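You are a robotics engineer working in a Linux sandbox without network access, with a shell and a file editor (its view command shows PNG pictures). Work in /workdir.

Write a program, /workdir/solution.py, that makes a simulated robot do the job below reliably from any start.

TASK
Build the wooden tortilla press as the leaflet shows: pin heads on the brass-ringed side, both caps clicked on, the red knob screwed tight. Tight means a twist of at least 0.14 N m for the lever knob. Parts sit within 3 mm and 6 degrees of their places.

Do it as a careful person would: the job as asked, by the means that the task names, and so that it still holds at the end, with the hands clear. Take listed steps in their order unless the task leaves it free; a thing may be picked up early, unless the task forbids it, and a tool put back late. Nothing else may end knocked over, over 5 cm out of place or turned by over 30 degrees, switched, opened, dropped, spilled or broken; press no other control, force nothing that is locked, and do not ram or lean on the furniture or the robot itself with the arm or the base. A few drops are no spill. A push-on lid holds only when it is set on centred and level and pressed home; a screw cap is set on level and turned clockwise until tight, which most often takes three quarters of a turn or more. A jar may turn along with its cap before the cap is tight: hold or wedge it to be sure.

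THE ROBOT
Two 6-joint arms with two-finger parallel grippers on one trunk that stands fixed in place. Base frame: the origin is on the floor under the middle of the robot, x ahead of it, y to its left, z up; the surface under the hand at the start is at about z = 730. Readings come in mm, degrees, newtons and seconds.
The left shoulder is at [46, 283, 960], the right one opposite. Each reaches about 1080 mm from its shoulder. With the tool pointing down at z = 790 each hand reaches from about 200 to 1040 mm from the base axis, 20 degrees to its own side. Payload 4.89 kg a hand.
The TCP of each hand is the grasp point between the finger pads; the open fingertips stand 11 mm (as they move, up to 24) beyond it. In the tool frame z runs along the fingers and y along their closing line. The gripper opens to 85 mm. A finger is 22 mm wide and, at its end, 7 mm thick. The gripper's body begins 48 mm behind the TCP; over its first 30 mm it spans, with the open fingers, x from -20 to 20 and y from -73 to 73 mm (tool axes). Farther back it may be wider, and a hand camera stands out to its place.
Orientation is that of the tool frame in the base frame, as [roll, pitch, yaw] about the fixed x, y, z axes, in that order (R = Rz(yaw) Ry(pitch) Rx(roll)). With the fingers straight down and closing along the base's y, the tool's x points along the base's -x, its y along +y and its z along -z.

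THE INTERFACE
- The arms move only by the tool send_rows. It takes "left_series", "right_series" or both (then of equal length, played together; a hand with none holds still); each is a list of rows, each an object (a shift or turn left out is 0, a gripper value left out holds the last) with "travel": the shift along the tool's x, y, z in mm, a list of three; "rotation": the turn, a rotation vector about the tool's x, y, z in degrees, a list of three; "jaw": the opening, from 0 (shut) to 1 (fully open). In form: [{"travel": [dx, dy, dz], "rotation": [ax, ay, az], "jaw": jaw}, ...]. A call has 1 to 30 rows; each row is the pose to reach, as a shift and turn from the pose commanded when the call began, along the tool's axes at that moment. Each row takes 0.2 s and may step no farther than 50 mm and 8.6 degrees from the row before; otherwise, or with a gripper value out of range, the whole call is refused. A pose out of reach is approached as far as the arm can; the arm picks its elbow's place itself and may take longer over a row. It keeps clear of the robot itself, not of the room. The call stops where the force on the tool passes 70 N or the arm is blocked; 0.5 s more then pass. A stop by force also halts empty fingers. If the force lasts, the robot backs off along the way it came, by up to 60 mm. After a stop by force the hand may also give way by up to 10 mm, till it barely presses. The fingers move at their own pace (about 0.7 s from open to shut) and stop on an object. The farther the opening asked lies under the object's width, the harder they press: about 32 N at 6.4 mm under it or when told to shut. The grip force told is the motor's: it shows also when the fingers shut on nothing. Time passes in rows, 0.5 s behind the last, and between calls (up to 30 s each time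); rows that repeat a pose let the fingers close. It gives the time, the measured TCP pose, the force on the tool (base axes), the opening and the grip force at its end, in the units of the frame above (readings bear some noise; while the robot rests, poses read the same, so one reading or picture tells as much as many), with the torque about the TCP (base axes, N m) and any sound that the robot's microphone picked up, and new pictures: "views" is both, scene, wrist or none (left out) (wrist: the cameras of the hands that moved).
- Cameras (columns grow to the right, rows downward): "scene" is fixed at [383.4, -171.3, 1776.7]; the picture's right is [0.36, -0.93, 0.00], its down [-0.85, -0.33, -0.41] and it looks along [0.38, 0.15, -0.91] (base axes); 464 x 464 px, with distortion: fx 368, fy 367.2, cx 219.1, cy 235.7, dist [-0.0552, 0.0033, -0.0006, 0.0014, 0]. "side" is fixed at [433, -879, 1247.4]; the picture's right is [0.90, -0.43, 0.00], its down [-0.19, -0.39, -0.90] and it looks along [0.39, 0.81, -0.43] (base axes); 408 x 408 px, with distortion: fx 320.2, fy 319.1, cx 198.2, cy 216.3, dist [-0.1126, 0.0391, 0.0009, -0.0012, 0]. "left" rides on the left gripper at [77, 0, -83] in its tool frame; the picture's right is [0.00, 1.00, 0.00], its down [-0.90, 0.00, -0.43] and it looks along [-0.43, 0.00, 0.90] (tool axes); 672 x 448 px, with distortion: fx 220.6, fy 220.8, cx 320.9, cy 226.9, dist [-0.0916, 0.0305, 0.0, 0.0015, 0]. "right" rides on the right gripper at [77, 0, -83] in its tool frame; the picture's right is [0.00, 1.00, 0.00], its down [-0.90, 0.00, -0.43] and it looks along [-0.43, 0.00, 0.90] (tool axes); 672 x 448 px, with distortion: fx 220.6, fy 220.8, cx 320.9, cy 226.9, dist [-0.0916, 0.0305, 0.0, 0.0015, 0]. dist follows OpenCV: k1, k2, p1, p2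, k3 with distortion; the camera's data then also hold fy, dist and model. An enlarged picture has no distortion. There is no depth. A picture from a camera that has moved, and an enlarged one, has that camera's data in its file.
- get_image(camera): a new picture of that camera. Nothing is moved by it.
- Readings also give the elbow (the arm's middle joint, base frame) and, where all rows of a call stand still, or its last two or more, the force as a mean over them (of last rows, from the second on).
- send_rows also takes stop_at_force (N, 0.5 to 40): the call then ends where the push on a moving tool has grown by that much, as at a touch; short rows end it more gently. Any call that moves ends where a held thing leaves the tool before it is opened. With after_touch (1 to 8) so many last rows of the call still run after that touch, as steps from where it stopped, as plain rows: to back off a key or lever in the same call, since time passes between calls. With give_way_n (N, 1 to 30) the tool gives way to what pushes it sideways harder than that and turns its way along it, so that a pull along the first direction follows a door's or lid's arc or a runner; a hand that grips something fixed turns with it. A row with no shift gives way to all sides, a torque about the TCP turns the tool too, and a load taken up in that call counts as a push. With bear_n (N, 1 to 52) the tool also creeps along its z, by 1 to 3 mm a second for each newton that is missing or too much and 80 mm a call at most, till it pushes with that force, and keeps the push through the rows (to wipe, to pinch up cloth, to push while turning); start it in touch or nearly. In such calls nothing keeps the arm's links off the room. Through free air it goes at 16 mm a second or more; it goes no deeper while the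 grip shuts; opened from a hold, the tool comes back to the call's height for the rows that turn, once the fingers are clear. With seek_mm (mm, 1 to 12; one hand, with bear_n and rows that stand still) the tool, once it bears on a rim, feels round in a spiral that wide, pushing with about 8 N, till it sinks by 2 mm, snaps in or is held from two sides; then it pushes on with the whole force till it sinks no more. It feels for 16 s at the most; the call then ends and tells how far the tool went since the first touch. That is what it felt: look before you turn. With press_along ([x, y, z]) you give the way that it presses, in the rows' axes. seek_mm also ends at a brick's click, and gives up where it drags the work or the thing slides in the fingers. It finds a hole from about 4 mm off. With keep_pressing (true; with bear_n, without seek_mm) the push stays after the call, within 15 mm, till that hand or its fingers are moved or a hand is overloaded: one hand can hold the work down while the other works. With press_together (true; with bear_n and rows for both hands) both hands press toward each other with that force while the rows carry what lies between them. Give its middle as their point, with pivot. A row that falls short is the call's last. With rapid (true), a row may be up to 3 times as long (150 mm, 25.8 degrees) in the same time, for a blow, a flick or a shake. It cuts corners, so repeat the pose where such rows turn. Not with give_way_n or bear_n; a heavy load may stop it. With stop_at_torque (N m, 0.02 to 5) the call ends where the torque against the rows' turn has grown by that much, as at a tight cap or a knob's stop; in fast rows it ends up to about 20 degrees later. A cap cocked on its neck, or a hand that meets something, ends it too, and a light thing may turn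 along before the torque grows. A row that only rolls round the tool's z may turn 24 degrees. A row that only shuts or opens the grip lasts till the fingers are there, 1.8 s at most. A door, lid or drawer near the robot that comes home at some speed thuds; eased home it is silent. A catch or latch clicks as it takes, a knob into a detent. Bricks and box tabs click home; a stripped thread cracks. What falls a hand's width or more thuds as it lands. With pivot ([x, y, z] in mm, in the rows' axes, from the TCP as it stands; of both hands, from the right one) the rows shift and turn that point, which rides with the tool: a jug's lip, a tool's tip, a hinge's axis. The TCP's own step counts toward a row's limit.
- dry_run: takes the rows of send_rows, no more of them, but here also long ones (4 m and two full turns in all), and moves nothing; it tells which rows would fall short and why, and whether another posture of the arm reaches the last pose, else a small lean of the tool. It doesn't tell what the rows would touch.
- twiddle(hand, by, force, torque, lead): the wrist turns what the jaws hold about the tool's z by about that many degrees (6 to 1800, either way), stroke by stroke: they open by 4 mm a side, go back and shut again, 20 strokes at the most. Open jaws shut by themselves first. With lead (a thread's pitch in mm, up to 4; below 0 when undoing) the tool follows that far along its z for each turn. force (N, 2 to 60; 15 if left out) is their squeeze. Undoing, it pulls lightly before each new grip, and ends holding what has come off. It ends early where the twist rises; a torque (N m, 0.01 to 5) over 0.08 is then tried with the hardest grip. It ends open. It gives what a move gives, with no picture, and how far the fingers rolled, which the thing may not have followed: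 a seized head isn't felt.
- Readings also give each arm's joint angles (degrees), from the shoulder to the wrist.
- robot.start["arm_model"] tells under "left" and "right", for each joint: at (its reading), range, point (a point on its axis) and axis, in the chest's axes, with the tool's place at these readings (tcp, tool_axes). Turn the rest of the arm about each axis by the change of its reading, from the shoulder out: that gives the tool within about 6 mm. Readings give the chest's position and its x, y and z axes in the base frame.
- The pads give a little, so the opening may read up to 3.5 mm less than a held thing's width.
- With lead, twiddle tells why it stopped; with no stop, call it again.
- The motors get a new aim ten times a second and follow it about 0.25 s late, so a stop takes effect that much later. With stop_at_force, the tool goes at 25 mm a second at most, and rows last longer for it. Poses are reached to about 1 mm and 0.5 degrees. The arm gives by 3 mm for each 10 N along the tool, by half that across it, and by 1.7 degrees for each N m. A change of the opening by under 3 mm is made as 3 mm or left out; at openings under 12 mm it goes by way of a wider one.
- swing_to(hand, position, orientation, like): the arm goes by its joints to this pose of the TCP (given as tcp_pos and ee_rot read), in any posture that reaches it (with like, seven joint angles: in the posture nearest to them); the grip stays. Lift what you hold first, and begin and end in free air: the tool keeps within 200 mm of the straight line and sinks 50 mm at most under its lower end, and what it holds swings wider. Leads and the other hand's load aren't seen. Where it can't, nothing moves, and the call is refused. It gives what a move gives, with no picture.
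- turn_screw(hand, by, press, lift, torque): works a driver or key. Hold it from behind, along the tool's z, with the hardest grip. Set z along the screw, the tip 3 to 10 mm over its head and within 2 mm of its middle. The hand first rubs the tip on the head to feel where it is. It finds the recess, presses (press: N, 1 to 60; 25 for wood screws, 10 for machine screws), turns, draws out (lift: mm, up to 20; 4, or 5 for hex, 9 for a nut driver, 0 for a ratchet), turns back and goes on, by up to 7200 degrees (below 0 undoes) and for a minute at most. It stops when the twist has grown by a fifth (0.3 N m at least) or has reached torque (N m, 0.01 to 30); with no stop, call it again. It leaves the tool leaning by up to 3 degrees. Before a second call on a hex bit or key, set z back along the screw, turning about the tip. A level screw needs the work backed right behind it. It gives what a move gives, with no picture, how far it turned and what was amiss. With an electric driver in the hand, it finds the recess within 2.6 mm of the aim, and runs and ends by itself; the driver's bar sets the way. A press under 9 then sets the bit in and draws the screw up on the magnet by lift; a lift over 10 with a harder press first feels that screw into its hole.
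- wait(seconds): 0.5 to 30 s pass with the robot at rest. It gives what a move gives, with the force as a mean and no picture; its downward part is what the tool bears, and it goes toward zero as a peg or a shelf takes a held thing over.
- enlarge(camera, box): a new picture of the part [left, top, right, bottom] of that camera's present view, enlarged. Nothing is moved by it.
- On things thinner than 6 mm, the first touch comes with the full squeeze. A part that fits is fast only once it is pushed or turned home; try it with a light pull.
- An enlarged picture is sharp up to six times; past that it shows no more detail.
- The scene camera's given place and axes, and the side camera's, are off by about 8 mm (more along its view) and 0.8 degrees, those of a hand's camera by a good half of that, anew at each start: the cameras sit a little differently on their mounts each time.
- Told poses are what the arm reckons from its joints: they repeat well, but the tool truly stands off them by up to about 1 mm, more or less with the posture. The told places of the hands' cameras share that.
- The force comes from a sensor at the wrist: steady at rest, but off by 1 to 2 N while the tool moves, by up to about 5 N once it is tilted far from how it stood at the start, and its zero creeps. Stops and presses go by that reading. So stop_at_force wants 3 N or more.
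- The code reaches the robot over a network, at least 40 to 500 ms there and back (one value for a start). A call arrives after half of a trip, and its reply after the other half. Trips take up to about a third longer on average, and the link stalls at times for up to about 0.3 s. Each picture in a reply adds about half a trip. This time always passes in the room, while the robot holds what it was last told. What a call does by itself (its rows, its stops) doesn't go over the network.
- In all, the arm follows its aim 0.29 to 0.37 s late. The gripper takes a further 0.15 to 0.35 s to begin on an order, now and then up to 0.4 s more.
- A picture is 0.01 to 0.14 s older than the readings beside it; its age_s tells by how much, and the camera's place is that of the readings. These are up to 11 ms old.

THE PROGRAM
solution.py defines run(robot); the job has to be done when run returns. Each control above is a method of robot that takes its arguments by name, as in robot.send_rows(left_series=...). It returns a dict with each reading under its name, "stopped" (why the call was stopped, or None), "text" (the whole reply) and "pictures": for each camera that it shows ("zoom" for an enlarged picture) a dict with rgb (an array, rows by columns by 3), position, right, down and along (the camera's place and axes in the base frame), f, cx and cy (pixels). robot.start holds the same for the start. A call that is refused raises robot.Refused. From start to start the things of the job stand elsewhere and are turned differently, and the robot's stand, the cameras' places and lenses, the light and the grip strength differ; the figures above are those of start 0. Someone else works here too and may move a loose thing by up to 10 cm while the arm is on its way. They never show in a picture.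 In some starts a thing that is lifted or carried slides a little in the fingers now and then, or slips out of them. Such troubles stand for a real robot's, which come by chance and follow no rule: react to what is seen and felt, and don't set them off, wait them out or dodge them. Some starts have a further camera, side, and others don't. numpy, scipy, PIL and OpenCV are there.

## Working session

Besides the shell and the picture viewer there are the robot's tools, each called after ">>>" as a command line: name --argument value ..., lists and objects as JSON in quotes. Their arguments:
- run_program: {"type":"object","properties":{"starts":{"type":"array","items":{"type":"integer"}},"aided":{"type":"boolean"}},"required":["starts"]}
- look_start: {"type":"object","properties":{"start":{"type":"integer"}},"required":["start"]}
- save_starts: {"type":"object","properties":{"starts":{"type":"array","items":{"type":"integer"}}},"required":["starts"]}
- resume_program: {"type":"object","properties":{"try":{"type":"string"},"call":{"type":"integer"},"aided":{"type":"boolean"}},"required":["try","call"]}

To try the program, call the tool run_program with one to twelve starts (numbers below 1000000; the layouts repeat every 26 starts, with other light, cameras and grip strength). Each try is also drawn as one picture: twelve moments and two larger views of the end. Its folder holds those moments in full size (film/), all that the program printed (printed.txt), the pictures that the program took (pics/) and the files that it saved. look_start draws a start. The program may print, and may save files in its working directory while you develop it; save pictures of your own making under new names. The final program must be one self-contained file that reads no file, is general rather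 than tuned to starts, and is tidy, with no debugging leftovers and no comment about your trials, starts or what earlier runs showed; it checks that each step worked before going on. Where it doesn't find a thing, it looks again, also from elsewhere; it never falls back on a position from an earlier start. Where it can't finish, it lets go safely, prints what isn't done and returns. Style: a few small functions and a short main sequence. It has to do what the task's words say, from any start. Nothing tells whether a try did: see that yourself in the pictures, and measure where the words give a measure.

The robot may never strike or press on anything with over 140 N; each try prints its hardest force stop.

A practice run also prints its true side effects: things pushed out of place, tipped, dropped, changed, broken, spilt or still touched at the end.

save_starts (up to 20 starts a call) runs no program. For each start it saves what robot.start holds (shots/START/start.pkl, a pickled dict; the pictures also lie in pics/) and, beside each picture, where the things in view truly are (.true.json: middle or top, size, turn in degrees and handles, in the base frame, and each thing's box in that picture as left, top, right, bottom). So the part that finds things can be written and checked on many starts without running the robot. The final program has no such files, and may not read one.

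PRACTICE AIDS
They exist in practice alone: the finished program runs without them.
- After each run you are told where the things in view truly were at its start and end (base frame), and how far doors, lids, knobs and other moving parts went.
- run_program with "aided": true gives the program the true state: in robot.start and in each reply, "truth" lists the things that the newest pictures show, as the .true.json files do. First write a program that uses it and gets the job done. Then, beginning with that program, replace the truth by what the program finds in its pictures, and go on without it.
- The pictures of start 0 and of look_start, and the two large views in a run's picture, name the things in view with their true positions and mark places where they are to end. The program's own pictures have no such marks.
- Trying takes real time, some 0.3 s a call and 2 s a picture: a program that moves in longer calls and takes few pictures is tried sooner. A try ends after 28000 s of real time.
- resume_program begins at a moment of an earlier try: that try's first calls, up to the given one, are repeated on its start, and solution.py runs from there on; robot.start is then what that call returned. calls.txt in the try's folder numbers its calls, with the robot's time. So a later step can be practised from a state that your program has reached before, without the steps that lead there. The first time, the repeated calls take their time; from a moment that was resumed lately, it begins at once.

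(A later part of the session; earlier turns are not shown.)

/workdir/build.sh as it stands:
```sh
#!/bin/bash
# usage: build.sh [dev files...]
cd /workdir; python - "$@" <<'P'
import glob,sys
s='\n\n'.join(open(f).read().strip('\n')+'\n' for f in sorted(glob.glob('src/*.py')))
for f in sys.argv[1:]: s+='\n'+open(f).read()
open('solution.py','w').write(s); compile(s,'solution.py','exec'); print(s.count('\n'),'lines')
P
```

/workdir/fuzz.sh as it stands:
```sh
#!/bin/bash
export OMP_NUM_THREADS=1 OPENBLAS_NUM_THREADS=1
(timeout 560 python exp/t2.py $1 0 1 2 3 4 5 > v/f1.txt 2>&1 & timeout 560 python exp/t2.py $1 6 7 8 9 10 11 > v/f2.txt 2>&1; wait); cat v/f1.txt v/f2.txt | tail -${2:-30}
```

```bash
cd /workdir && cat src/15_parts.py src/45_find.py src/20_vision.py
```

```text
# ---------------------------------------------------------------- the parts
# A part's x runs along the hinge pins, away from the brass; it goes to its seat along its -z.

LOW, TALL = (105, 63), (-105, 103)
SPARE, LET_GO = 16, 7
ROUGH = 5.0


class Kind:
    """A shape, the grips on it, the turns that leave it as it is, and the ways it rests on the table."""

    def __init__(self, shape, grips, spins, rests):
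        self.shape, self.grips, self.spins, self.rests = shape, grips, spins, rests

    def lying(self, rest, step):
        """A rest turned on the table in steps, as far as that makes a difference."""
        round_one = len(self.spins) > 2 and abs(rest[2, 2]) > 0.99
        return [flat(0, 0, yaw) @ rest for yaw in range(0, 360, 360 if round_one else step)]


class Grip:
    """A pose of the tool on a part, with the pads' ends over a point and down to its height.
    A grip that costs ROUGH or more only serves to shift the part."""

    def __init__(self, orientation, width, point, cost):
        T = orientation @ pose((0, 0, 11 - fingertip(width)))
        low = min(at(T, pad(s, w).corners)[:, 2].min() for s in (-1, 1) for w in (width, width + SPARE))
        self.pose, self.width, self.cost = shifted(T, np.subtract(point, low * Z)), width, cost


def bar_grips(width, places, floor, azimuths=(90, -90), extra=0.0):
    return [Grip(tool(azimuth, tilt, lean), width, (0, y, floor),
                 extra + abs(tilt) / 20 + (ROUGH + abs(lean) / 5 if lean or y != places[0] else 0))
            for y in places for azimuth in azimuths
            for tilt, lean in [(t, 0) for t in (0, 15, -15, 30, -30, 45)] + [(0, k) for k in (12, -12, 24, -24)]]


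def round_grips(width, floor, choices):
    """Grips on a round part, each by its tilt, its distance from the axis and its cost."""
    return [Grip(tool(0, tilt), width, (-np.sign(tilt) * aside, 0, floor), cost) for tilt, aside, cost in choices]


def rough_grips(rest, width, point, azimuths, tilts=(0, 20)):
    """Grips on a fallen part, given as it lies in a rest."""
    grips = [Grip(tool(azimuth, tilt), width, point, ROUGH) for azimuth in azimuths for tilt in tilts]
    for grip in grips:
        grip.pose = inv(rest) @ grip.pose
    return grips


def tipped(degrees, height, aside=0.0):
    return pose((aside, 0, height)) @ turn(Y, degrees)


def bores(half, y, z):
    return [circle((s * (half - 1.1), y, z), s * X, 4.6) for s in (-1, 1)]


def spins(count):
    return [turn(Z, 360 * k / count) for k in range(count)]


UPRIGHT = np.eye(4)
BASE = Kind(
    Shape([box((-80, 80), (-125, 125), (0, 28), 2.8), box((-15.8, 15.8), (-125, -119), (28, 89))]
          + [slab((s * 15.8, s * 31.6), ys, (28, top), (0, 0, 16, 16), 0.8)
             for s in (-1, 1) for ys, top in (((-125, -85), 121), ((81.3, 125), 81))],
          [c for y, z in (LOW, TALL) for c in bores(31.6, y, z) + [circle((-32.2, y, z), -X, 14)]]),
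    [Grip(tool(azimuth, tilt), 63, (0, y, z - 8), abs(tilt) / 20)
     for y, z in (LOW, TALL) for azimuth in (90, -90) for tilt in (0, 20, -20)],
    spins(1), [UPRIGHT])
LID = Kind(
    Shape([box((-80, 80), (-80, 80), (0, 22), 2.8), slab((-15.1, 15.1), (-70, 118), (22, 48.2), (0, 12, 12, 0), 1.5)]
          + [lathe([(4, 48), (4, 57.7), (3, 58.7)], (0, y, 0), 12) for y in (20, -20)],
          [*bores(15.1, 105, 35), seam(90, 48)]),
    bar_grips(30, (5, -50, 60), 25), spins(1), [UPRIGHT])
BLOCK = Kind(
    Shape([box((-15, 15), (-36, 36), (0, 14.1), 1.1)], [circle((0, y, 13), Z, 4.4) for y in (-20, 20)]),
    bar_grips(30, (0,), 2, (90,)) + bar_grips(69, (0,), 2, (0,), ROUGH)
    + rough_grips(tipped(90, 15), 14, (7, 0, 10), (90, -90)), spins(2), [UPRIGHT, tipped(90, 15)])
STUD = Shape([lathe([(3, 26), (3, 37), (2, 38)], (0, 132, 0), 12)])
ROLLED = [(tipped(90, 15.1, -13.15), 26, 22), (tipped(-90, 15.1, 13.15), 26, 22), (tipped(180, 26.3), 30, 20)]
LEVER = Kind(
    Shape([slab((-15.1, 15.1), (-118.2, 150), (0, 26.3), (7, 0, 0, 7), 1.4), *STUD.solids],
          [*bores(15.1, -105, 13.2), seam(-90.5, 26)]),
    bar_grips(30, (-24, 16, 50), 3)
    + [grip for rest, width, floor in ROLLED for grip in rough_grips(rest, width, (0, 16, floor), (90, -90))],
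    spins(1), [UPRIGHT, *map(first, ROLLED)])
PIN = Kind(
    Shape([lathe([(9, 0), (9, 15), (8, 16)]), lathe([(2.5, -75), (4, -73.5), (4, 0)], sides=16)]),
    round_grips(18, 1.5, [(60, 6, 0), (68, 5.5, 1), (80, 4.5, ROUGH), (105, 5, ROUGH), (-75, 5, ROUGH),
                          (-60, 6, ROUGH)])
    + round_grips(8, -30, [(86, 5.5, 2 * ROUGH), (-86, 5.5, 2 * ROUGH)]),
    spins(24), [tipped(86.1, 9)])
CAP = Kind(
    Shape([lathe([(9, 0), (9, 15), (7, 17)])], [circle((0, 0, 0), -Z, 4.4)]),
    round_grips(18, 2, [(45, 0, 0), (38, 0, 1), (60, 6, 3), (0, 0, ROUGH), (25, 0, ROUGH), (-25, 0, ROUGH)])
    + rough_grips(tipped(90, 9), 18, (8, 0, 2), (0, 180)) + rough_grips(tipped(90, 9), 17, (8.5, 0, 2), (90, -90))
    + rough_grips(tipped(180, 17), 18, (-6, 0, 2), (0,), (45, 52)),
    spins(24), [UPRIGHT, tipped(90, 9), tipped(180, 17)])
KNOB = Kind(
    Shape([lathe([(10.2, 0), (10.2, 9.5)]), lathe([(10.2, 9.5), (17, 13), (17, 26), (14.3, 28.6), (8, 30.7)])]),
    round_grips(34, 12, [(0, 0, 0), (20, 0, ROUGH), (40, 0, ROUGH), (50, 0, ROUGH), (-25, 0, ROUGH)])
    + rough_grips(tipped(94, 18), 34, (19, 0, 6), (0, 180))
    + rough_grips(tipped(180, 30.7), 34, (0, 0, 4), (0,), (40, 50)),
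    spins(24), [UPRIGHT, tipped(94, 18), tipped(180, 30.7)])


class Body:
    """Something whose pose is estimated."""

    def __init__(self, shape, where):
        self.shape, self.pose = shape, where


class Part:
    """A part of the press. Its seat is a pose on its host, and its last run to it begins so far above.
    It rides with its carrier: a hand, its host, or nothing. It is lost when it is not where it should be."""

    def __init__(self, name, kind, host=None, seat=None, run=0.0):
        self.name, self.kind, self.shape, self.host, self.seat, self.run = name, kind, kind.shape, host, seat, run
        self.carrier, self.offset, self.lost = None, None, False

    @property
    def pose(self):
        if self.carrier is None:
            return self.offset
        return None if self.carrier.pose is None else self.carrier.pose @ self.offset

    @pose.setter
    def pose(self, T):
        self.offset = T if self.carrier is None else inv(self.carrier.pose) @ T

    def ride(self, carrier):
        self.carrier, self.pose = carrier, self.pose

    def lose(self, why):
        self.lost = True
        raise Trouble(f"the {self.name} {why}")

    def rides_on(self, part):
        return self.carrier is part or isinstance(self.carrier, Part) and self.carrier.rides_on(part)

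    @property
    def big(self):
        return self.shape.radius > 100

    @property
    def loose(self):
        return self.carrier is None and self.host is not None

    @property
    def home(self):
        """Where the part belongs, with its host as it stands or as it will."""
        return (self.host.home if self.host.loose else self.host.pose) @ self.seat


def kit():
    """The parts in the leaflet's order."""
    base = Part("base", BASE)
    lid = Part("lid", LID, base, pose((0, 0, 28)), 105)
    block = Part("block", BLOCK, lid, pose((0, 0, 48)), 25)
    lever = Part("lever", LEVER, base, pose((0, 0, 90)), 45)
    knob = Part("knob", KNOB, lever, pose((0, 132, 26)), 30)
    low, tall = ([Part(f"{name} pin", PIN, base, pose((-32.2, *hinge)) @ turn(Y, -90), 95),
                  Part(f"{name} cap", CAP, base, pose((32, *hinge)) @ turn(Y, 90), 22)]
                 for name, hinge in (("lid", LOW), ("lever", TALL)))
    return [base, lid, *low, block, lever, *tall, knob]
# ---------------------------------------------------------------- finding

STEP = 2.5
GRID = np.stack(np.meshgrid(np.arange(520, 1250, STEP), np.arange(-720, 560, STEP), indexing="ij"), 2)
GREEN, BROWN, YELLOW, RED, BLACK, STEEL, SEEN = range(7)
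LOOKS = {BASE: (BROWN, 28), LID: (BROWN, 22), LEVER: (YELLOW, 15), BLOCK: (YELLOW, 9),
         KNOB: (RED, 22), CAP: (BLACK, 11), PIN: (STEEL, 6)}


def overhead(view, image, height=0.0):
    """What an image of the view holds for each cell of the table, at a height over it."""
    points = np.c_[GRID.reshape(-1, 2), np.full(GRID.size // 2, TABLE + height)]
    return sample(image, view.pixels(points).reshape(GRID.shape), cv2.BORDER_CONSTANT)


def silhouette(view, bodies, grow):
    mask = np.zeros(PICTURE[::-1], np.uint8)
    for body in bodies:
        for solid in body.shape.solids:
            pixels = view.pixels(at(body.pose, solid.corners)).clip(-9999, 9999).round().astype(np.int32)
            cv2.fillConvexPoly(mask, cv2.convexHull(pixels), 1)
    return cv2.dilate(mask, np.ones((2 * grow + 1,) * 2, np.uint8)) > 0


def colours(view):
    """For each pixel, which of the colours it has. The table's green sets the white balance."""
    seen = ~silhouette(view, [view.gripper], 6)
    middle = (abs(GRID[..., 0] - 830) < 150) & (abs(GRID[..., 1] + 100) < 480)
    middle &= overhead(view, seen.astype(np.float32)) > 0.99
    rgb = cv2.GaussianBlur(view.picture["rgb"].astype(np.float32), (0, 0), 0.6) + 1
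    tints = overhead(view, rgb / rgb[..., 1:2])[middle]
    rgb *= (0.76, 1, 0.89) / np.median(tints[tints[:, 0] <= np.median(tints[:, 0])], axis=0)
    hue, rich, _ = cv2.split(cv2.cvtColor(rgb, cv2.COLOR_RGB2HSV))
    hue = (hue + 60) % 360 - 60
    change = np.log((rgb + 10) / (cv2.medianBlur(rgb.clip(0, 255).astype(np.uint8), 41) + 10.0))
    lighter, tinted = change.mean(2), abs(change[..., 0] - change[..., 1])
    odd = (np.maximum(lighter, 0) / 0.12 + tinted / 0.09 - 0.6).clip(0, 1) * (rich < 0.2)
    dark = ((-0.18 - lighter) / 0.2).clip(0, 1) * (rich < 0.25) * (tinted / 0.06).clip(0, 1)
    maps = [(abs(hue - 150) < 45) * (rich > 0.06) * (1 - odd), (abs(hue - 17) < 14) * (rich > 0.25),
            (abs(hue - 61) < 30) * (rich > 0.14), (abs(hue + 4) < 15) * (rich > 0.4), dark, odd, seen]
    return (np.dstack(maps) * seen[..., None]).astype(np.float32)


def footprint(shape, T, grow=0):
    """The cells that a shape covers, around the place under its middle."""
    half = int(shape.radius / STEP) + 7
    mask = np.zeros((2 * half + 1,) * 2, np.uint8)
    for solid in shape.solids:
        cells = at(T, solid.corners)[:, 1::-1] - at(T, shape.centre)[1::-1]
        cv2.fillConvexPoly(mask, cv2.convexHull(((cells / STEP + half) * 16).astype(np.int32)), 1, shift=4)
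    return cv2.dilate(mask, np.ones((2 * grow + 1,) * 2, np.uint8)).astype(np.float32)


def candidates(cell, part, maps, level=0, last=None):
    """Places where a patch of the part's colour and form lies on the table, or at a level over it on the wood
    of the press: (score, pose), best first. Places far from its last pose score less."""
    colour, height = LOOKS[part.kind]
    known = [body for body in cell.bodies(part) if not level or LOOKS[body.kind][0] != BROWN]
    total = sum(overhead(view, image * ~silhouette(view, known, 3)[..., None], level + height) for view, image in maps)
    own, ground, seen = total[..., colour] * cell.top, total[..., GREEN], total[..., SEEN]
    ground = ground + total[..., BROWN] if level else ground
    small = colour in (RED, BLACK, STEEL)
    inside = np.minimum(1.3 * own / (seen + 0.3), 0.9) if small else (own - ground) / (own + ground + 0.1)
    outside = (3 * ground - 2 * seen if small else ground - 2 * own) / (seen + 0.3)
    poses, scores = part.kind.lying(part.kind.rests[0], 4 if part.big else 5), []
    for T in poses:
        body, ring = footprint(part.shape, T), footprint(part.shape, T, 5) - footprint(part.shape, T, 2)
        scores.append(cv2.filter2D(inside, -1, body / body.sum()) + cv2.filter2D(outside, -1, 0.4 * ring / ring.sum()))
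    best, which, found = np.max(scores, 0) * cell.top, np.argmax(scores, 0), []
    if last is not None:
        best -= np.interp(np.linalg.norm(GRID - at(last, part.shape.centre)[:2], axis=2), (50, 200, 600), (0, 0.3, 0.4))
    for _ in range(3):
        spot = np.unravel_index(best.argmax(), best.shape)
        T = poses[which[spot]]
        found.append((best[spot], shifted(T, np.r_[GRID[spot] - at(T, part.shape.centre)[:2], level])))
        best[np.linalg.norm(GRID - GRID[spot], axis=2) < 0.5 * part.shape.radius + 10] = 0
    return found


def chart_table(cell, maps):
    """Find the table's top and its near edge."""
    green = sum(overhead(view, image[..., GREEN]) for view, image in maps) > 0.5
    green = cv2.morphologyEx(green.astype(np.uint8), cv2.MORPH_OPEN, np.ones((3, 3), np.uint8)) > 0
    rows = np.flatnonzero(green.sum(1) * STEP > 450)
    if not len(rows):
        raise Trouble("the table is not in sight")
    columns = np.flatnonzero(green[rows[0]:rows[0] + 120].sum(0) * STEP > 80)
    cell.edge, cell.top = GRID[rows[0], 0, 0], np.zeros(green.shape, bool)
    cell.top[rows[0] + 1:, columns[0] + 8:columns[-1] - 7] = True


def chart_clutter(cell, maps):
    """Put walls of points around what is neither table nor part: low around small things, else high."""
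    total = sum(overhead(view, image * ~silhouette(view, cell.bodies(), 6)[..., None]) for view, image in maps)
    strange = cell.top & (total[..., GREEN] < 0.5) & (total[..., SEEN] > 0.9)
    strange = cv2.morphologyEx(strange.astype(np.uint8), cv2.MORPH_OPEN, np.ones((2, 2), np.uint8))
    strange = cv2.morphologyEx(strange, cv2.MORPH_CLOSE, np.ones((13, 13), np.uint8))
    walls = [np.zeros((0, 3))]
    for contour in cv2.findContours(strange, cv2.RETR_EXTERNAL, cv2.CHAIN_APPROX_NONE)[0]:
        area, rim = cv2.contourArea(contour) * STEP ** 2, GRID[contour[::3, 0, 1], contour[::3, 0, 0]]
        if area > 500 and rim[:, 0].max() > cell.edge + 50:
            walls += [np.c_[rim, np.full(len(rim), TABLE + z)] for z in range(4, 300 if area > 3000 else 30, 12)]
    cell.clutter = np.vstack(walls)


def locate(cell, part, maps):
    """Set the pose of a part that has none to what best suits the views, if anything does."""
    best = (1.3, None)
    for score, T in candidates(cell, part, maps):
        for start in flips(part, T)[:1 + (part.kind in (BASE, LEVER))] if score + 1 > best[0] else []:
            part.pose = start
            shown = sorted(((in_sight(cell, view, part), view) for view, _ in maps), key=first, reverse=True)
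            fits = [fit(cell, [view], part, start, 4, 3) for amount, view in shown[:2] if amount] or [(0, None)]
            best = max(best, (score + np.mean([support for support, _ in fits]), max(fits, key=first)[1]), key=first)
    part.pose = best[1]


def search(cell, part, maps):
    """Look from three sides at the places where a lost part may lie, the likeliest first."""
    last, part.pose = part.pose, None
    best = (0.6, last)
    levels = (0,) if part.big else (0, 25, 50)
    places = [(score, T) for level in levels for score, T in candidates(cell, part, maps, level, last)
              if not level or cell.clearance([(part.shape, T)], cell.bodies()) < MARGIN]
    for score, part.pose in sorted(places, key=first, reverse=True)[:5]:
        views = []
        for azimuth in (0, -50, 50) if best[0] < 0.8 and (part.lost or score > 0.45) else ():
            with suppress(Trouble):
                views.append(go_above(cell, part, azimuth).look(around(part, 30)))
        best = max(best, examine(cell, part, views), key=first) if views else best
        part.lost = best[1] is last
    part.pose = best[1]


def look_over(cell, x, azimuth):
    """Views of the table from one row of places, each with its map of colours."""
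    for hand, ys in zip(cell.hands, ((200, -40), (-260, -480))):
        park(cell, cell.other(hand))
        for y in ys:
            travel(cell, hand, within_reach(hand.side, pose((x, y, 1050)) @ tool(azimuth, -10)), 85)
            view = hand.look(np.array(list(product((x - 100, x + 330), (y - 230, y + 230), (TABLE,)))))
            yield view, colours(view)


def fallen(part):
    """Whether a part is known to lie otherwise than in its usual rest on the table."""
    T = part.pose
    return T is not None and (lowest([(part.shape, T)]) > 5 or abs(T[2, 2] - part.kind.rests[0][2, 2]) > 0.1)


def survey(cell):
    """Find the lost parts or, with none lost, the base and all loose parts; look again from elsewhere if need be."""
    free, maps = [part for part in cell.parts if part.carrier is None], []
    wanted = [] if any(part.lost for part in free) else [part for part in free if not fallen(part)]
    wanted.sort(key=lambda part: list(LOOKS).index(part.kind))
    for x, azimuth in ((720, 180), (780, 140), (760, 220)):
        maps += look_over(cell, x, azimuth)
        chart_table(cell, maps)
        for part in wanted:
            part.pose = None
        for part in wanted:
            locate(cell, part, maps)
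        for part in free:
            if part.lost:
                search(cell, part, maps)
        missing = [part for part in free if part.lost or part.pose is None]
        if not missing:
            return chart_clutter(cell, maps)
    for part in missing:
        part.lost = True
    raise Trouble("not found: " + ", ".join(part.name for part in missing))
# ---------------------------------------------------------------- pictures

CAMERA = pose((77, 0, -83)) @ turn(Y, -25.5) @ turn(Z, 90)
PICTURE = np.array([672, 448])
TRIALS = np.random.default_rng(0).uniform(-2, 2, (5000, 6))

Probe = namedtuple("Probe", "points slopes weights scale offsets strength places")


def lens(points, picture):
    """The pixels of points given in a camera's axes."""
    x, y = (points[:, :2] / points[:, 2:].clip(1)).T
    k1, k2, p1, p2, _ = picture.get("dist", [0] * 5)
    r2 = np.minimum(x * x + y * y, 9)
    k = 1 + k1 * r2 + k2 * r2 * r2
    return np.c_[(x * k + 2 * p1 * x * y + p2 * (r2 + 2 * x * x)) * picture["f"] + picture["cx"],
                 (y * k + p1 * (r2 + 2 * y * y) + 2 * p2 * x * y) * picture.get("fy", picture["f"]) + picture["cy"]]


def sample(image, pixels, border=cv2.BORDER_REPLICATE):
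    return cv2.remap(image, pixels.astype(np.float32), None, cv2.INTER_LINEAR, borderMode=border)


class View:
    """A picture of a hand camera, with the tool's pose and the gripper that is in the way."""

    def __init__(self, picture, mount, opening):
        axes = np.c_[picture["right"], picture["down"], picture["along"]]
        self.tool = pose(picture["position"], Rotation.from_matrix(axes).as_matrix()) @ inv(CAMERA)
        self.picture, self.mount = picture, mount
        self.gripper = Body(gripper(round(opening)), self.tool)
        self.logs = np.log(cv2.GaussianBlur(picture["rgb"].astype(np.float32), (0, 0), 0.7) + 20)
        light = self.logs.mean(2, keepdims=True)
        self.contrast = 2 * (self.logs - light) + 0.7 * light

    @property
    def camera(self):
        return self.tool @ self.mount.pose

    def pixels(self, points):
        return lens(at(inv(self.camera), points), self.picture)

    def shows(self, points, bodies):
        """Which points are in the picture and hidden by none of the bodies."""
        pixels, eye = self.pixels(points), self.camera[:3, 3]
        seen = ((pixels > 3) & (pixels < PICTURE - 4)).all(1)
        for body in bodies:
            back = inv(body.pose)
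            seen[seen] = ~body.shape.hides(at(back, eye), at(back, points[seen]))
        return seen

    def edges(self, pixels, normals, reach):
        """Along each normal: the steps taken, the strength of an edge at each (0 to 1) and its exact place."""
        step = 0.5 if reach < 10 else 1.0
        offsets = step * np.arange(-(reach // step) - 4, reach // step + 5)
        across = pixels[:, None] + offsets[:, None] * normals[:, None]
        aside = (normals[:, ::-1] * (2, -2))[:, None]
        profile = sum(sample(self.contrast, across + k * aside) for k in (-1, 0, 1)) / 3
        slope = np.linalg.norm(gaussian_filter1d(profile, 1, axis=1, order=1), axis=2) / step
        before, here, after = slope[:, :-2], slope[:, 1:-1], slope[:, 2:]
        fraction = (before - after) / np.minimum(2 * (before - 2 * here + after), -1e-9)
        return (offsets[1:-1], (here > before) * (here >= after) * here / (here + 0.05),
                offsets[1:-1] + step * fraction.clip(-1, 1))

    def probe(self, body, others, reach):
        """The edges within reach (mm) of points on a body's outline; None where it is out of sight.
        The slopes tell how a shift of a point moves it toward them; the scale is in pixels per mm."""
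        eye = at(inv(body.pose), self.camera[:3, 3])
        scale = self.picture["f"] / max(np.linalg.norm(body.shape.centre - eye), 0.8 * body.shape.radius)
        points, ways, weights, lifted = body.shape.outline(eye, 6 / scale)
        seen = self.shows(at(body.pose, lifted), [body, *others])
        if seen.sum() < 4:
            return None
        points, ways = at(body.pose, points[seen]), ways[seen] @ body.pose[:3, :3].T
        pixels = self.pixels(points)
        slopes = np.stack([self.pixels(points + 0.1 * axis) - pixels for axis in (X, Y, Z)], 2) / 0.1
        tangents = (slopes @ ways[..., None])[..., 0]
        lengths = np.linalg.norm(tangents, axis=1) + 1e-9
        normals = tangents[:, ::-1] * (1, -1) / lengths[:, None]
        offsets, strength, places = self.edges(pixels, normals, max(2.5, reach * scale))
        return Probe(points, (normals[:, None] @ slopes)[:, 0] / scale, weights[seen] * np.minimum(1, lengths / scale),
                     scale, offsets / scale, strength, places / scale)


def probes(sights, mover, frame, reach):
    """The probe of each sight, and how a nudge of the mover in the frame shifts its points."""
    for view, body, others in sights:
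        probe = view.probe(body, others, reach)
        if probe:
            sign, axes = (-1, view.tool @ frame) if mover is view.mount else (1, frame)
            local = probe.slopes @ axes[:3, :3]
            yield probe, sign * np.c_[local, np.radians(np.cross(at(inv(axes), probe.points), local))]


def scan(sights, mover, frame, tolerances):
    """The trial nudge that puts most of the outline near edges; a small one is preferred."""
    trials, scores = TRIALS * tolerances, -0.5 * (TRIALS ** 2).sum(1)
    for probe, rows in probes(sights, mover, frame, 2 + 1.5 * abs(trials).max()):
        step = probe.offsets[1] - probe.offsets[0]
        slack = np.hypot(0.06 * abs(trials).max(), 1 / probe.scale) / step
        near = np.max([np.roll(probe.strength, k, 1) * np.exp(-0.5 * (k / slack) ** 2)
                       for k in range(-int(2 * slack), int(2 * slack) + 1)], 0)
        index = ((trials @ rows.T - probe.offsets[0]) / step).round().astype(int).clip(0, len(probe.offsets) - 1)
        scores += near[np.arange(len(rows)), index] @ probe.weights
    return trials[scores.argmax()]


def adjust(sights, mover, frame, tolerances):
    """Fit the pose of a body, or of a camera's mount, to the edges in pictures.

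    A sight is a view, a body and the bodies that may hide it. The tolerances are three shifts and
    three turns in the frame. Gives the share of the outline that lies on edges in the end,
    or a half where none of it is in sight.
    """
    start, prior = mover.pose, np.array(tolerances, float) ** -2
    change, support = scan(sights, mover, frame, tolerances), 0.0
    for reach in (1.5, 1.2, 1, 0.7, 0.5, 0.5):
        mover.pose = frame @ nudge(change) @ inv(frame) @ start
        normal, push, hits, total = np.diag(prior), -prior * change, 0.5, 1.0
        for probe, rows in probes(sights, mover, frame, 2.5 * reach):
            width = max(reach, 1 / probe.scale)
            best = np.arange(len(rows)), (probe.strength * np.exp(-(probe.offsets / width) ** 2 / 4)).argmax(1)
            misses, strength = probe.places[best], probe.strength[best]
            trust = probe.weights * strength / (1 + (misses / 0.6 / width) ** 2) / (0.12 + (1.2 / probe.scale) ** 2)
            normal, push = normal + rows.T @ (rows * trust[:, None]), push + rows.T @ (trust * misses)
            hits += probe.weights @ ((strength > 0.25) & (abs(misses) < 0.25 + 0.9 / probe.scale))
            total += probe.weights.sum()
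        change, support = change + np.linalg.solve(normal, push), hits / total
    mover.pose = frame @ nudge(change) @ inv(frame) @ start
    return support
```

```bash
cd /workdir && ./build.sh && awk 'length>120' solution.py | wc -l && ./fuzz.sh 0
```

```text
1604 lines
0
0 site[711. -42.]12 base:l0 lid:l1 pin:l3 cap:r4 block:r2 lever:r2 pin:l3 cap:r3 knob:r1 knob:r3 sim 401 cpu 26
1 site[ 764. -193.]12 block:r1 lever:r10 base:r0 lid:l4 pin:l6 cap:r3 block:r2 lever:r3 pin:l3 cap:r3 knob:r1 knob:r3 sim 484 cpu 28
2 site[813. -83.]12 base:l0 lid:l2 pin:r15 cap:r6 cap:l3 block:r2 lever:r4 lever:r3 pin:l3 pin:r3 cap:r8 cap:l4 knob:r0 knob:l0 sim 606 cpu 61
3 site[ 726. -176.]0 base:r0 lid:l2 pin:l3 cap:r3 block:r4 lever:r4 pin:l3 cap:r3 knob:r1 knob:r1 sim 430 cpu 10
4 site[826. -52.]0 lid:l16 lid:l4 pin:l3 pin:r3 cap:l4 block:r3 lever:r19 lever:r3 pin:l3 pin:r3 cap:r8 cap:l6 knob:r0 knob:l0 sim 595 cpu 57
5 site[ 723. -140.]12 block:l2 base:r0 lid:l1 pin:l3 cap:r5 block:r2 lever:r2 pin:l3 cap:r3 knob:r1 knob:r3 sim 445 cpu 35
6 site[ 821. -168.]12 base:r0 lid:l6 lid:l2 pin:r3 cap:l6 block:r2 lever:r3 pin:l4 pin:r4 cap:l4 knob:r6 knob:r0 knob:r0 sim 524 cpu 21
7 site[ 715. -135.]0 base:r0 lid:l1 pin:l4 cap:r3 block:r2 lever:r2 pin:l3 cap:r3 knob:r6 knob:r1 knob:r1 sim 440 cpu 25
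8 site[714. -49.]24 base:r0 lid:l1 pin:l4 cap:r7 block:r2 lever:r2 pin:l3 cap:r3 knob:r1 knob:r2 sim 442 cpu 28
9 site[ 730. -162.]0 cap:l1 base:r0 lid:l6 lid:r4 pin:l3 cap:r3 block:r5 lever:r2 lever:r2 pin:l3 cap:r3 knob:r1 knob:r2 sim 536 cpu 65
10 site[ 716. -196.]12 base:r0 lid:l8 pin:l3 cap:r3 block:r2 lever:r2 pin:l3 cap:r3 knob:r0 knob:r0 sim 427 cpu 13
11 site[723. -86.]24 cap:r0 knob:l2 base:r0 lid:l1 pin:l4 cap:r3 block:r2 lever:r2 pin:l3 cap:r3 knob:r1 knob:r2 sim 494 cpu 64
```

>>> run_program --starts '[19,20,21,22,42,41]' --aided false

```text
start 19: the program ran to its end; ended at 853 s after 284 calls; force stops 0; side effects: none; picture: runs/033_start19/film.png
truly, at the start (base frame, mm): press base middle [880.0, -81.0, 790.0], turned -96.0 degrees; press lid middle [911.0, 156.0, 759.0], turned -11.0 degrees; pressure block middle [758.0, -356.0, 737.0], turned 145.0 degrees; press lever middle [928.0, -518.0, 749.0], turned -55.0 degrees; hinge pin middle [728.0, 177.0, 737.0], turned 6.0 degrees; hinge pin middle [783.0, 121.0, 737.0], turned 11.0 degrees; lever knob middle [788.0, -218.0, 745.0], turned -112.0 degrees; pin cap middle [959.0, -279.0, 738.0], turned 111.0 degrees; pin cap middle [852.0, -221.0, 738.0], turned -85.0 degrees
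truly, at the end (base frame, mm): press base middle [761.0, -173.0, 790.0], turned -108.0 degrees; press lid middle [779.0, -179.0, 787.0], turned -108.0 degrees; pressure block middle [761.0, -173.0, 813.0], turned 72.0 degrees; press lever middle [777.0, -178.0, 839.0], turned -108.0 degrees; hinge pin middle [862.0, -203.0, 792.0], turned -18.0 degrees; hinge pin middle [662.0, -139.0, 832.0], turned -18.0 degrees; lever knob middle [887.0, -214.0, 862.0], turned 62.0 degrees; pin cap middle [849.0, -244.0, 792.0], turned -18.0 degrees; pin cap middle [649.0, -180.0, 832.0], turned 161.0 degrees; domino box middle [450.0, -780.0, 775.0], turned 4.0 degrees

start 20: the program ran to its end; ended at 1201 s after 359 calls; force stops 0; side effects: none; picture: runs/033_start20/film.png
truly, at the start (base frame, mm): press base middle [861.0, -2.0, 790.0], turned 82.0 degrees; press lid middle [868.0, 271.0, 759.0], turned -2.0 degrees; pressure block middle [768.0, -239.0, 737.0], turned 60.0 degrees; press lever middle [829.0, -425.0, 749.0], turned -114.0 degrees; hinge pin middle [697.0, 123.0, 737.0], turned 15.0 degrees; hinge pin middle [752.0, 221.0, 737.0], turned 11.0 degrees; lever knob middle [669.0, -161.0, 745.0], turned 121.0 degrees; pin cap middle [808.0, -301.0, 738.0], turned -101.0 degrees; pin cap middle [833.0, -219.0, 738.0], turned 178.0 degrees; domino box middle [400.0, -730.0, 775.0], turned 4.0 degrees
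truly, at the end (base frame, mm): press base middle [843.0, -30.0, 790.0], turned 95.0 degrees; press lid middle [824.0, -31.0, 787.0], turned 95.0 degrees; pressure block middle [843.0, -29.0, 813.0], turned 94.0 degrees; press lever middle [826.0, -30.0, 839.0], turned 94.0 degrees; hinge pin middle [738.0, -40.0, 792.0], turned -175.0 degrees; hinge pin middle [947.0, -24.0, 832.0], turned 180.0 degrees; lever knob middle [710.0, -39.0, 862.0], turned -67.0 degrees; pin cap middle [943.0, 19.0, 833.0], turned -175.0 degrees; pin cap middle [735.0, 3.0, 792.0], turned 5.0 degrees; domino box middle [400.0, -730.0, 775.0], turned 4.0 degrees; domino middle [397.0, -835.0, 754.0], turned -116.0 degrees; domino middle [441.0, -853.0, 754.0], turned -174.0 degrees; domino middle [583.0, -833.0, 754.0], turned -143.0 degrees
Setback: the lever cap is not where it was

start 21: the program ran to its end; ended at 2955 s after 995 calls; force stops 0; side effects: check valve leaflet was pushed out of place; picture: runs/033_start21/film.png
truly, at the start (base frame, mm): press base middle [571.0, -543.0, 790.0], turned -131.0 degrees; press lid middle [851.0, -408.0, 759.0], turned 143.0 degrees; pressure block middle [400.0, -596.0, 737.0], turned 157.0 degrees; press lever middle [384.0, -847.0, 749.0], turned 165.0 degrees; hinge pin middle [690.0, -263.0, 737.0], turned -16.0 degrees; hinge pin middle [602.0, -340.0, 737.0], turned -65.0 degrees; lever knob middle [493.0, -662.0, 745.0], turned -11.0 degrees; pin cap middle [416.0, -465.0, 738.0], turned 134.0 degrees; pin cap middle [292.0, -629.0, 738.0], turned -48.0 degrees; domino middle [-106.0, -931.0, 754.0], turned 172.0 degrees; tortilla press leaflet middle [610.0, -932.0, 863.0], turned -133.0 degrees
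truly, at the end (base frame, mm): press base middle [571.0, -543.0, 790.0], turned -131.0 degrees; press lid middle [851.0, -408.0, 759.0], turned 143.0 degrees; pressure block middle [400.0, -596.0, 737.0], turned 157.0 degrees; press lever middle [384.0, -847.0, 749.0], turned 165.0 degrees; hinge pin middle [690.0, -263.0, 737.0], turned -16.0 degrees; hinge pin middle [602.0, -340.0, 737.0], turned -65.0 degrees; lever knob middle [493.0, -662.0, 745.0], turned -11.0 degrees; pin cap middle [416.0, -465.0, 738.0], turned 134.0 degrees; pin cap middle [292.0, -629.0, 738.0], turned -48.0 degrees
Setback: not found: lid cap, lever, lever cap, knob
Setback: not found: lever, knob
Setback: not found: lever, knob
Setback: not found: lever, knob
Setback: not found: lever, knob
Not done: fitting the lid, fitting the lid pin, fitting the lid cap, fitting the block, fitting the lever, fitting the lever pin, fitting the lever cap, fitting the knob, tightening the knob

start 22: the program ran to its end; ended at 727 s after 272 calls; force stops 0; side effects: none; picture: runs/033_start22/film.png
truly, at the start (base frame, mm): press base middle [835.0, -116.0, 790.0], turned -81.0 degrees; press lid middle [902.0, 176.0, 759.0], turned 36.0 degrees; pressure block middle [724.0, -274.0, 737.0], turned 23.0 degrees; press lever middle [859.0, -435.0, 749.0], turned -74.0 degrees; hinge pin middle [671.0, 184.0, 737.0], turned 44.0 degrees; hinge pin middle [732.0, 219.0, 737.0], turned 13.0 degrees; lever knob middle [842.0, -263.0, 745.0], turned 36.0 degrees; pin cap middle [973.0, -279.0, 738.0], turned 70.0 degrees; pin cap middle [686.0, -383.0, 738.0], turned -55.0 degrees
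truly, at the end (base frame, mm): press base middle [713.0, -119.0, 790.0], turned -103.0 degrees; press lid middle [732.0, -124.0, 787.0], turned -103.0 degrees; pressure block middle [713.0, -119.0, 813.0], turned 77.0 degrees; press lever middle [728.0, -123.0, 839.0], turned -103.0 degrees; hinge pin middle [816.0, -140.0, 792.0], turned -13.0 degrees; hinge pin middle [611.0, -93.0, 833.0], turned -14.0 degrees; lever knob middle [841.0, -150.0, 862.0], turned 135.0 degrees; pin cap middle [601.0, -135.0, 833.0], turned -14.0 degrees; pin cap middle [807.0, -182.0, 792.0], turned -13.0 degrees; domino box middle [400.0, -730.0, 775.0], turned 4.0 degrees; domino middle [397.0, -835.0, 754.0], turned -116.0 degrees; domino middle [441.0, -853.0, 754.0], turned -174.0 degrees; domino middle [583.0, -833.0, 754.0], turned -143.0 degrees

start 42: the program ran to its end; ended at 917 s after 327 calls; force stops 0; side effects: none; picture: runs/033_start42/film.png
truly, at the start (base frame, mm): press base middle [864.0, -77.0, 790.0], turned -90.0 degrees; press lid middle [939.0, 168.0, 759.0], turned 26.0 degrees; pressure block middle [752.0, -205.0, 737.0], turned -73.0 degrees; press lever middle [891.0, -307.0, 749.0], turned 9.0 degrees; hinge pin middle [719.0, 93.0, 737.0], turned 33.0 degrees; hinge pin middle [789.0, 176.0, 737.0], turned 19.0 degrees; lever knob middle [789.0, -353.0, 745.0], turned -67.0 degrees; pin cap middle [797.0, 43.0, 738.0], turned -12.0 degrees; pin cap middle [800.0, -288.0, 738.0], turned 62.0 degrees
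truly, at the end (base frame, mm): press base middle [764.0, -137.0, 790.0], turned -113.0 degrees; press lid middle [782.0, -144.0, 787.0], turned -113.0 degrees; pressure block middle [765.0, -137.0, 813.0], turned -113.0 degrees; press lever middle [778.0, -144.0, 839.0], turned -113.0 degrees; hinge pin middle [862.0, -176.0, 792.0], turned -23.0 degrees; hinge pin middle [668.0, -94.0, 832.0], turned -23.0 degrees; lever knob middle [885.0, -189.0, 862.0], turned 151.0 degrees; pin cap middle [651.0, -134.0, 832.0], turned -23.0 degrees; pin cap middle [845.0, -216.0, 792.0], turned 157.0 degrees; domino box middle [450.0, -730.0, 775.0], turned 4.0 degrees; domino middle [447.0, -835.0, 754.0], turned -116.0 degrees; domino middle [491.0, -853.0, 754.0], turned -174.0 degrees

start 41: the program ran to its end; ended at 1170 s after 458 calls; force stops 0; side effects: none; picture: runs/033_start41/film.png
truly, at the start (base frame, mm): press base middle [821.0, -58.0, 790.0], turned -81.0 degrees; press lid middle [890.0, 202.0, 759.0], turned 5.0 degrees; pressure block middle [775.0, -219.0, 737.0], turned 83.0 degrees; press lever middle [794.0, -367.0, 749.0], turned 44.0 degrees; hinge pin middle [687.0, 228.0, 737.0], turned 4.0 degrees; hinge pin middle [762.0, 132.0, 737.0], turned 12.0 degrees; lever knob middle [957.0, -337.0, 745.0], turned 171.0 degrees; pin cap middle [983.0, -255.0, 738.0], turned -1.0 degrees; pin cap middle [942.0, -199.0, 738.0], turned -38.0 degrees
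truly, at the end (base frame, mm): press base middle [721.0, -88.0, 790.0], turned -93.0 degrees; press lid middle [740.0, -90.0, 787.0], turned -93.0 degrees; pressure block middle [720.0, -89.0, 813.0], turned 87.0 degrees; press lever middle [737.0, -90.0, 839.0], turned -93.0 degrees; hinge pin middle [687.0, 228.0, 737.0], turned 4.0 degrees; hinge pin middle [826.0, -93.0, 792.0], turned -3.0 degrees; lever knob middle [957.0, -337.0, 745.0], turned 171.0 degrees; pin cap middle [983.0, -255.0, 738.0], turned -1.0 degrees; pin cap middle [823.0, -136.0, 792.0], turned 177.0 degrees; domino box middle [400.0, -730.0, 775.0], turned 4.0 degrees; domino middle [397.0, -835.0, 754.0], turned -116.0 degrees; domino middle [441.0, -853.0, 754.0], turned -174.0 degrees; domino middle [583.0, -833.0, 754.0], turned -143.0 degrees
Setback: the lever pin is out of reach
Setback: the lever pin had to be dragged
Setback: the lever pin had to be dragged
Setback: the lever pin had to be dragged
Setback: the lever pin had to be dragged
Not done: fitting the lever pin, fitting the lever cap, fitting the knob, tightening the knob
```

View /workdir/runs/033_start21/film.png

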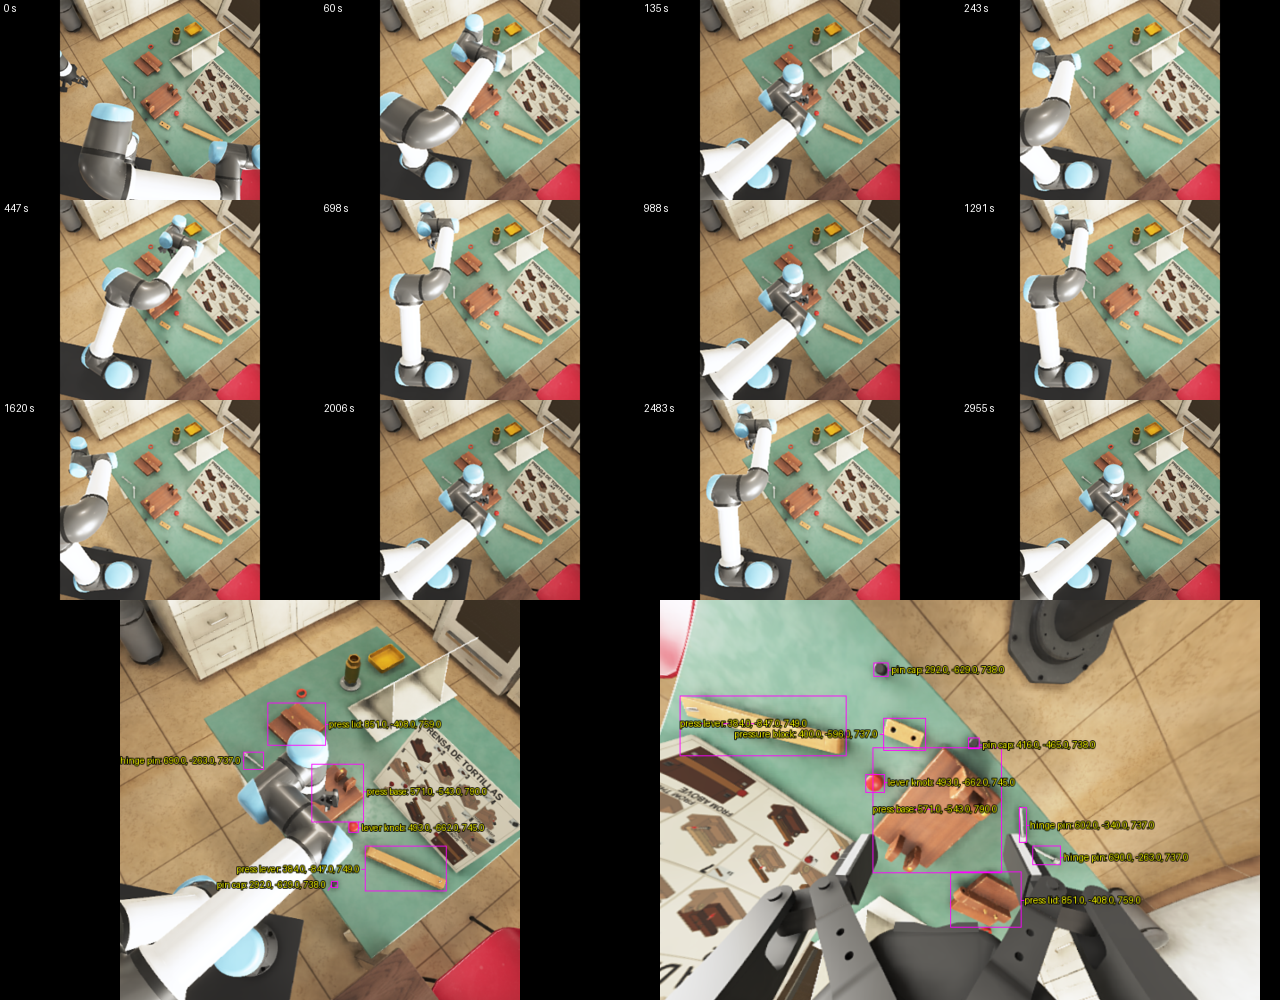

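View /workdir/runs/033_start41/film.png

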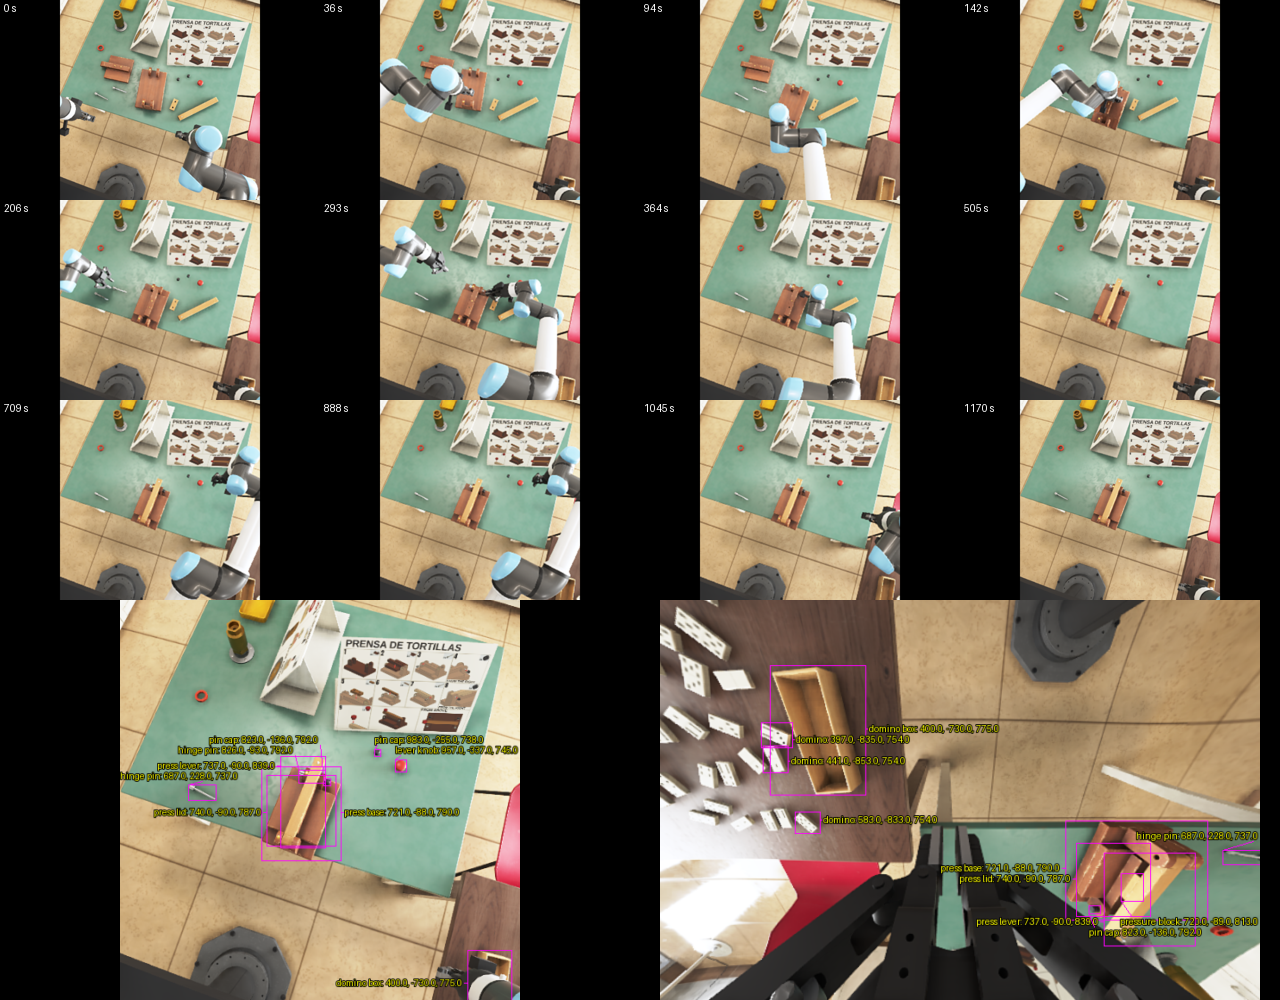

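```bash
cd /workdir; ls runs/033_start21 runs/033_start21/pics | head -40; head -30 runs/033_start21/calls.txt | cut -c1-250; ls shots
```

```text
runs/033_start21:
calls.txt
film
film.png
pics
printed.txt
solution.py

runs/033_start21/pics:
000_left.json
000_left.png
000_right.json
000_right.png
000_scene.json
000_scene.png
000_side.json
000_side.png
005_zoom.json
005_zoom.png
008_zoom.json
008_zoom.png
015_zoom.json
015_zoom.png
018_zoom.json
018_zoom.png
023_zoom.json
023_zoom.png
027_zoom.json
027_zoom.png
034_zoom.json
034_zoom.png
038_zoom.json
038_zoom.png
044_zoom.json
044_zoom.png
047_zoom.json
047_zoom.png
053_zoom.json
053_zoom.png
057_zoom.json
1 4.4 s send_rows
2 6.5 s send_rows
3 7.6 s wait
4 7.7 s enlarge
5 9.9 s send_rows
6 11.0 s wait
7 11.2 s enlarge
8 18.1 s send_rows
9 19.6 s send_rows
10 22.0 s send_rows
11 23.1 s wait
12 23.3 s enlarge
13 25.6 s send_rows
14 26.7 s wait
15 26.9 s enlarge
16 32.5 s send_rows
17 35.5 s send_rows
18 36.7 s wait
19 36.8 s enlarge
20 40.0 s send_rows
21 41.2 s wait
22 41.3 s enlarge
23 48.3 s send_rows
24 49.6 s send_rows
25 54.8 s send_rows
26 55.9 s wait
27 56.0 s enlarge
28 58.8 s send_rows
29 60.0 s wait
30 60.1 s enlarge
0
1
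10
11
12
2
26
27
28
29
3
30
31
32
33
34
35
36
37
38
4
5
52
53
54
55
56
57
58
6
7
8
9
```

>>> save_starts --starts '[21,47,73,99,23,24,25,49,50,51,41,20]'

```text
shots/21: start.pkl, pics/000_scene.true.json, pics/000_right.true.json, pics/000_left.true.json, pics/000_side.true.json
shots/47: start.pkl, pics/000_scene.true.json, pics/000_right.true.json, pics/000_left.true.json, pics/000_side.true.json
shots/73: start.pkl, pics/000_scene.true.json, pics/000_right.true.json, pics/000_left.true.json, pics/000_side.true.json
shots/99: start.pkl, pics/000_scene.true.json, pics/000_right.true.json, pics/000_left.true.json, pics/000_side.true.json
shots/23: start.pkl, pics/000_scene.true.json, pics/000_right.true.json, pics/000_left.true.json, pics/000_side.true.json
shots/24: start.pkl, pics/000_scene.true.json, pics/000_right.true.json, pics/000_left.true.json, pics/000_side.true.json
shots/25: start.pkl, pics/000_scene.true.json, pics/000_right.true.json, pics/000_left.true.json, pics/000_side.true.json
shots/49: start.pkl, pics/000_scene.true.json, pics/000_right.true.json, pics/000_left.true.json, pics/000_side.true.json
shots/50: start.pkl, pics/000_scene.true.json, pics/000_right.true.json, pics/000_left.true.json, pics/000_side.true.json
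shots/51: start.pkl, pics/000_scene.true.json, pics/000_right.true.json, pics/000_left.true.json, pics/000_side.true.json
shots/41: start.pkl, pics/000_scene.true.json, pics/000_right.true.json, pics/000_left.true.json, pics/000_side.true.json
shots/20: start.pkl, pics/000_scene.true.json, pics/000_right.true.json, pics/000_left.true.json, pics/000_side.true.json
```

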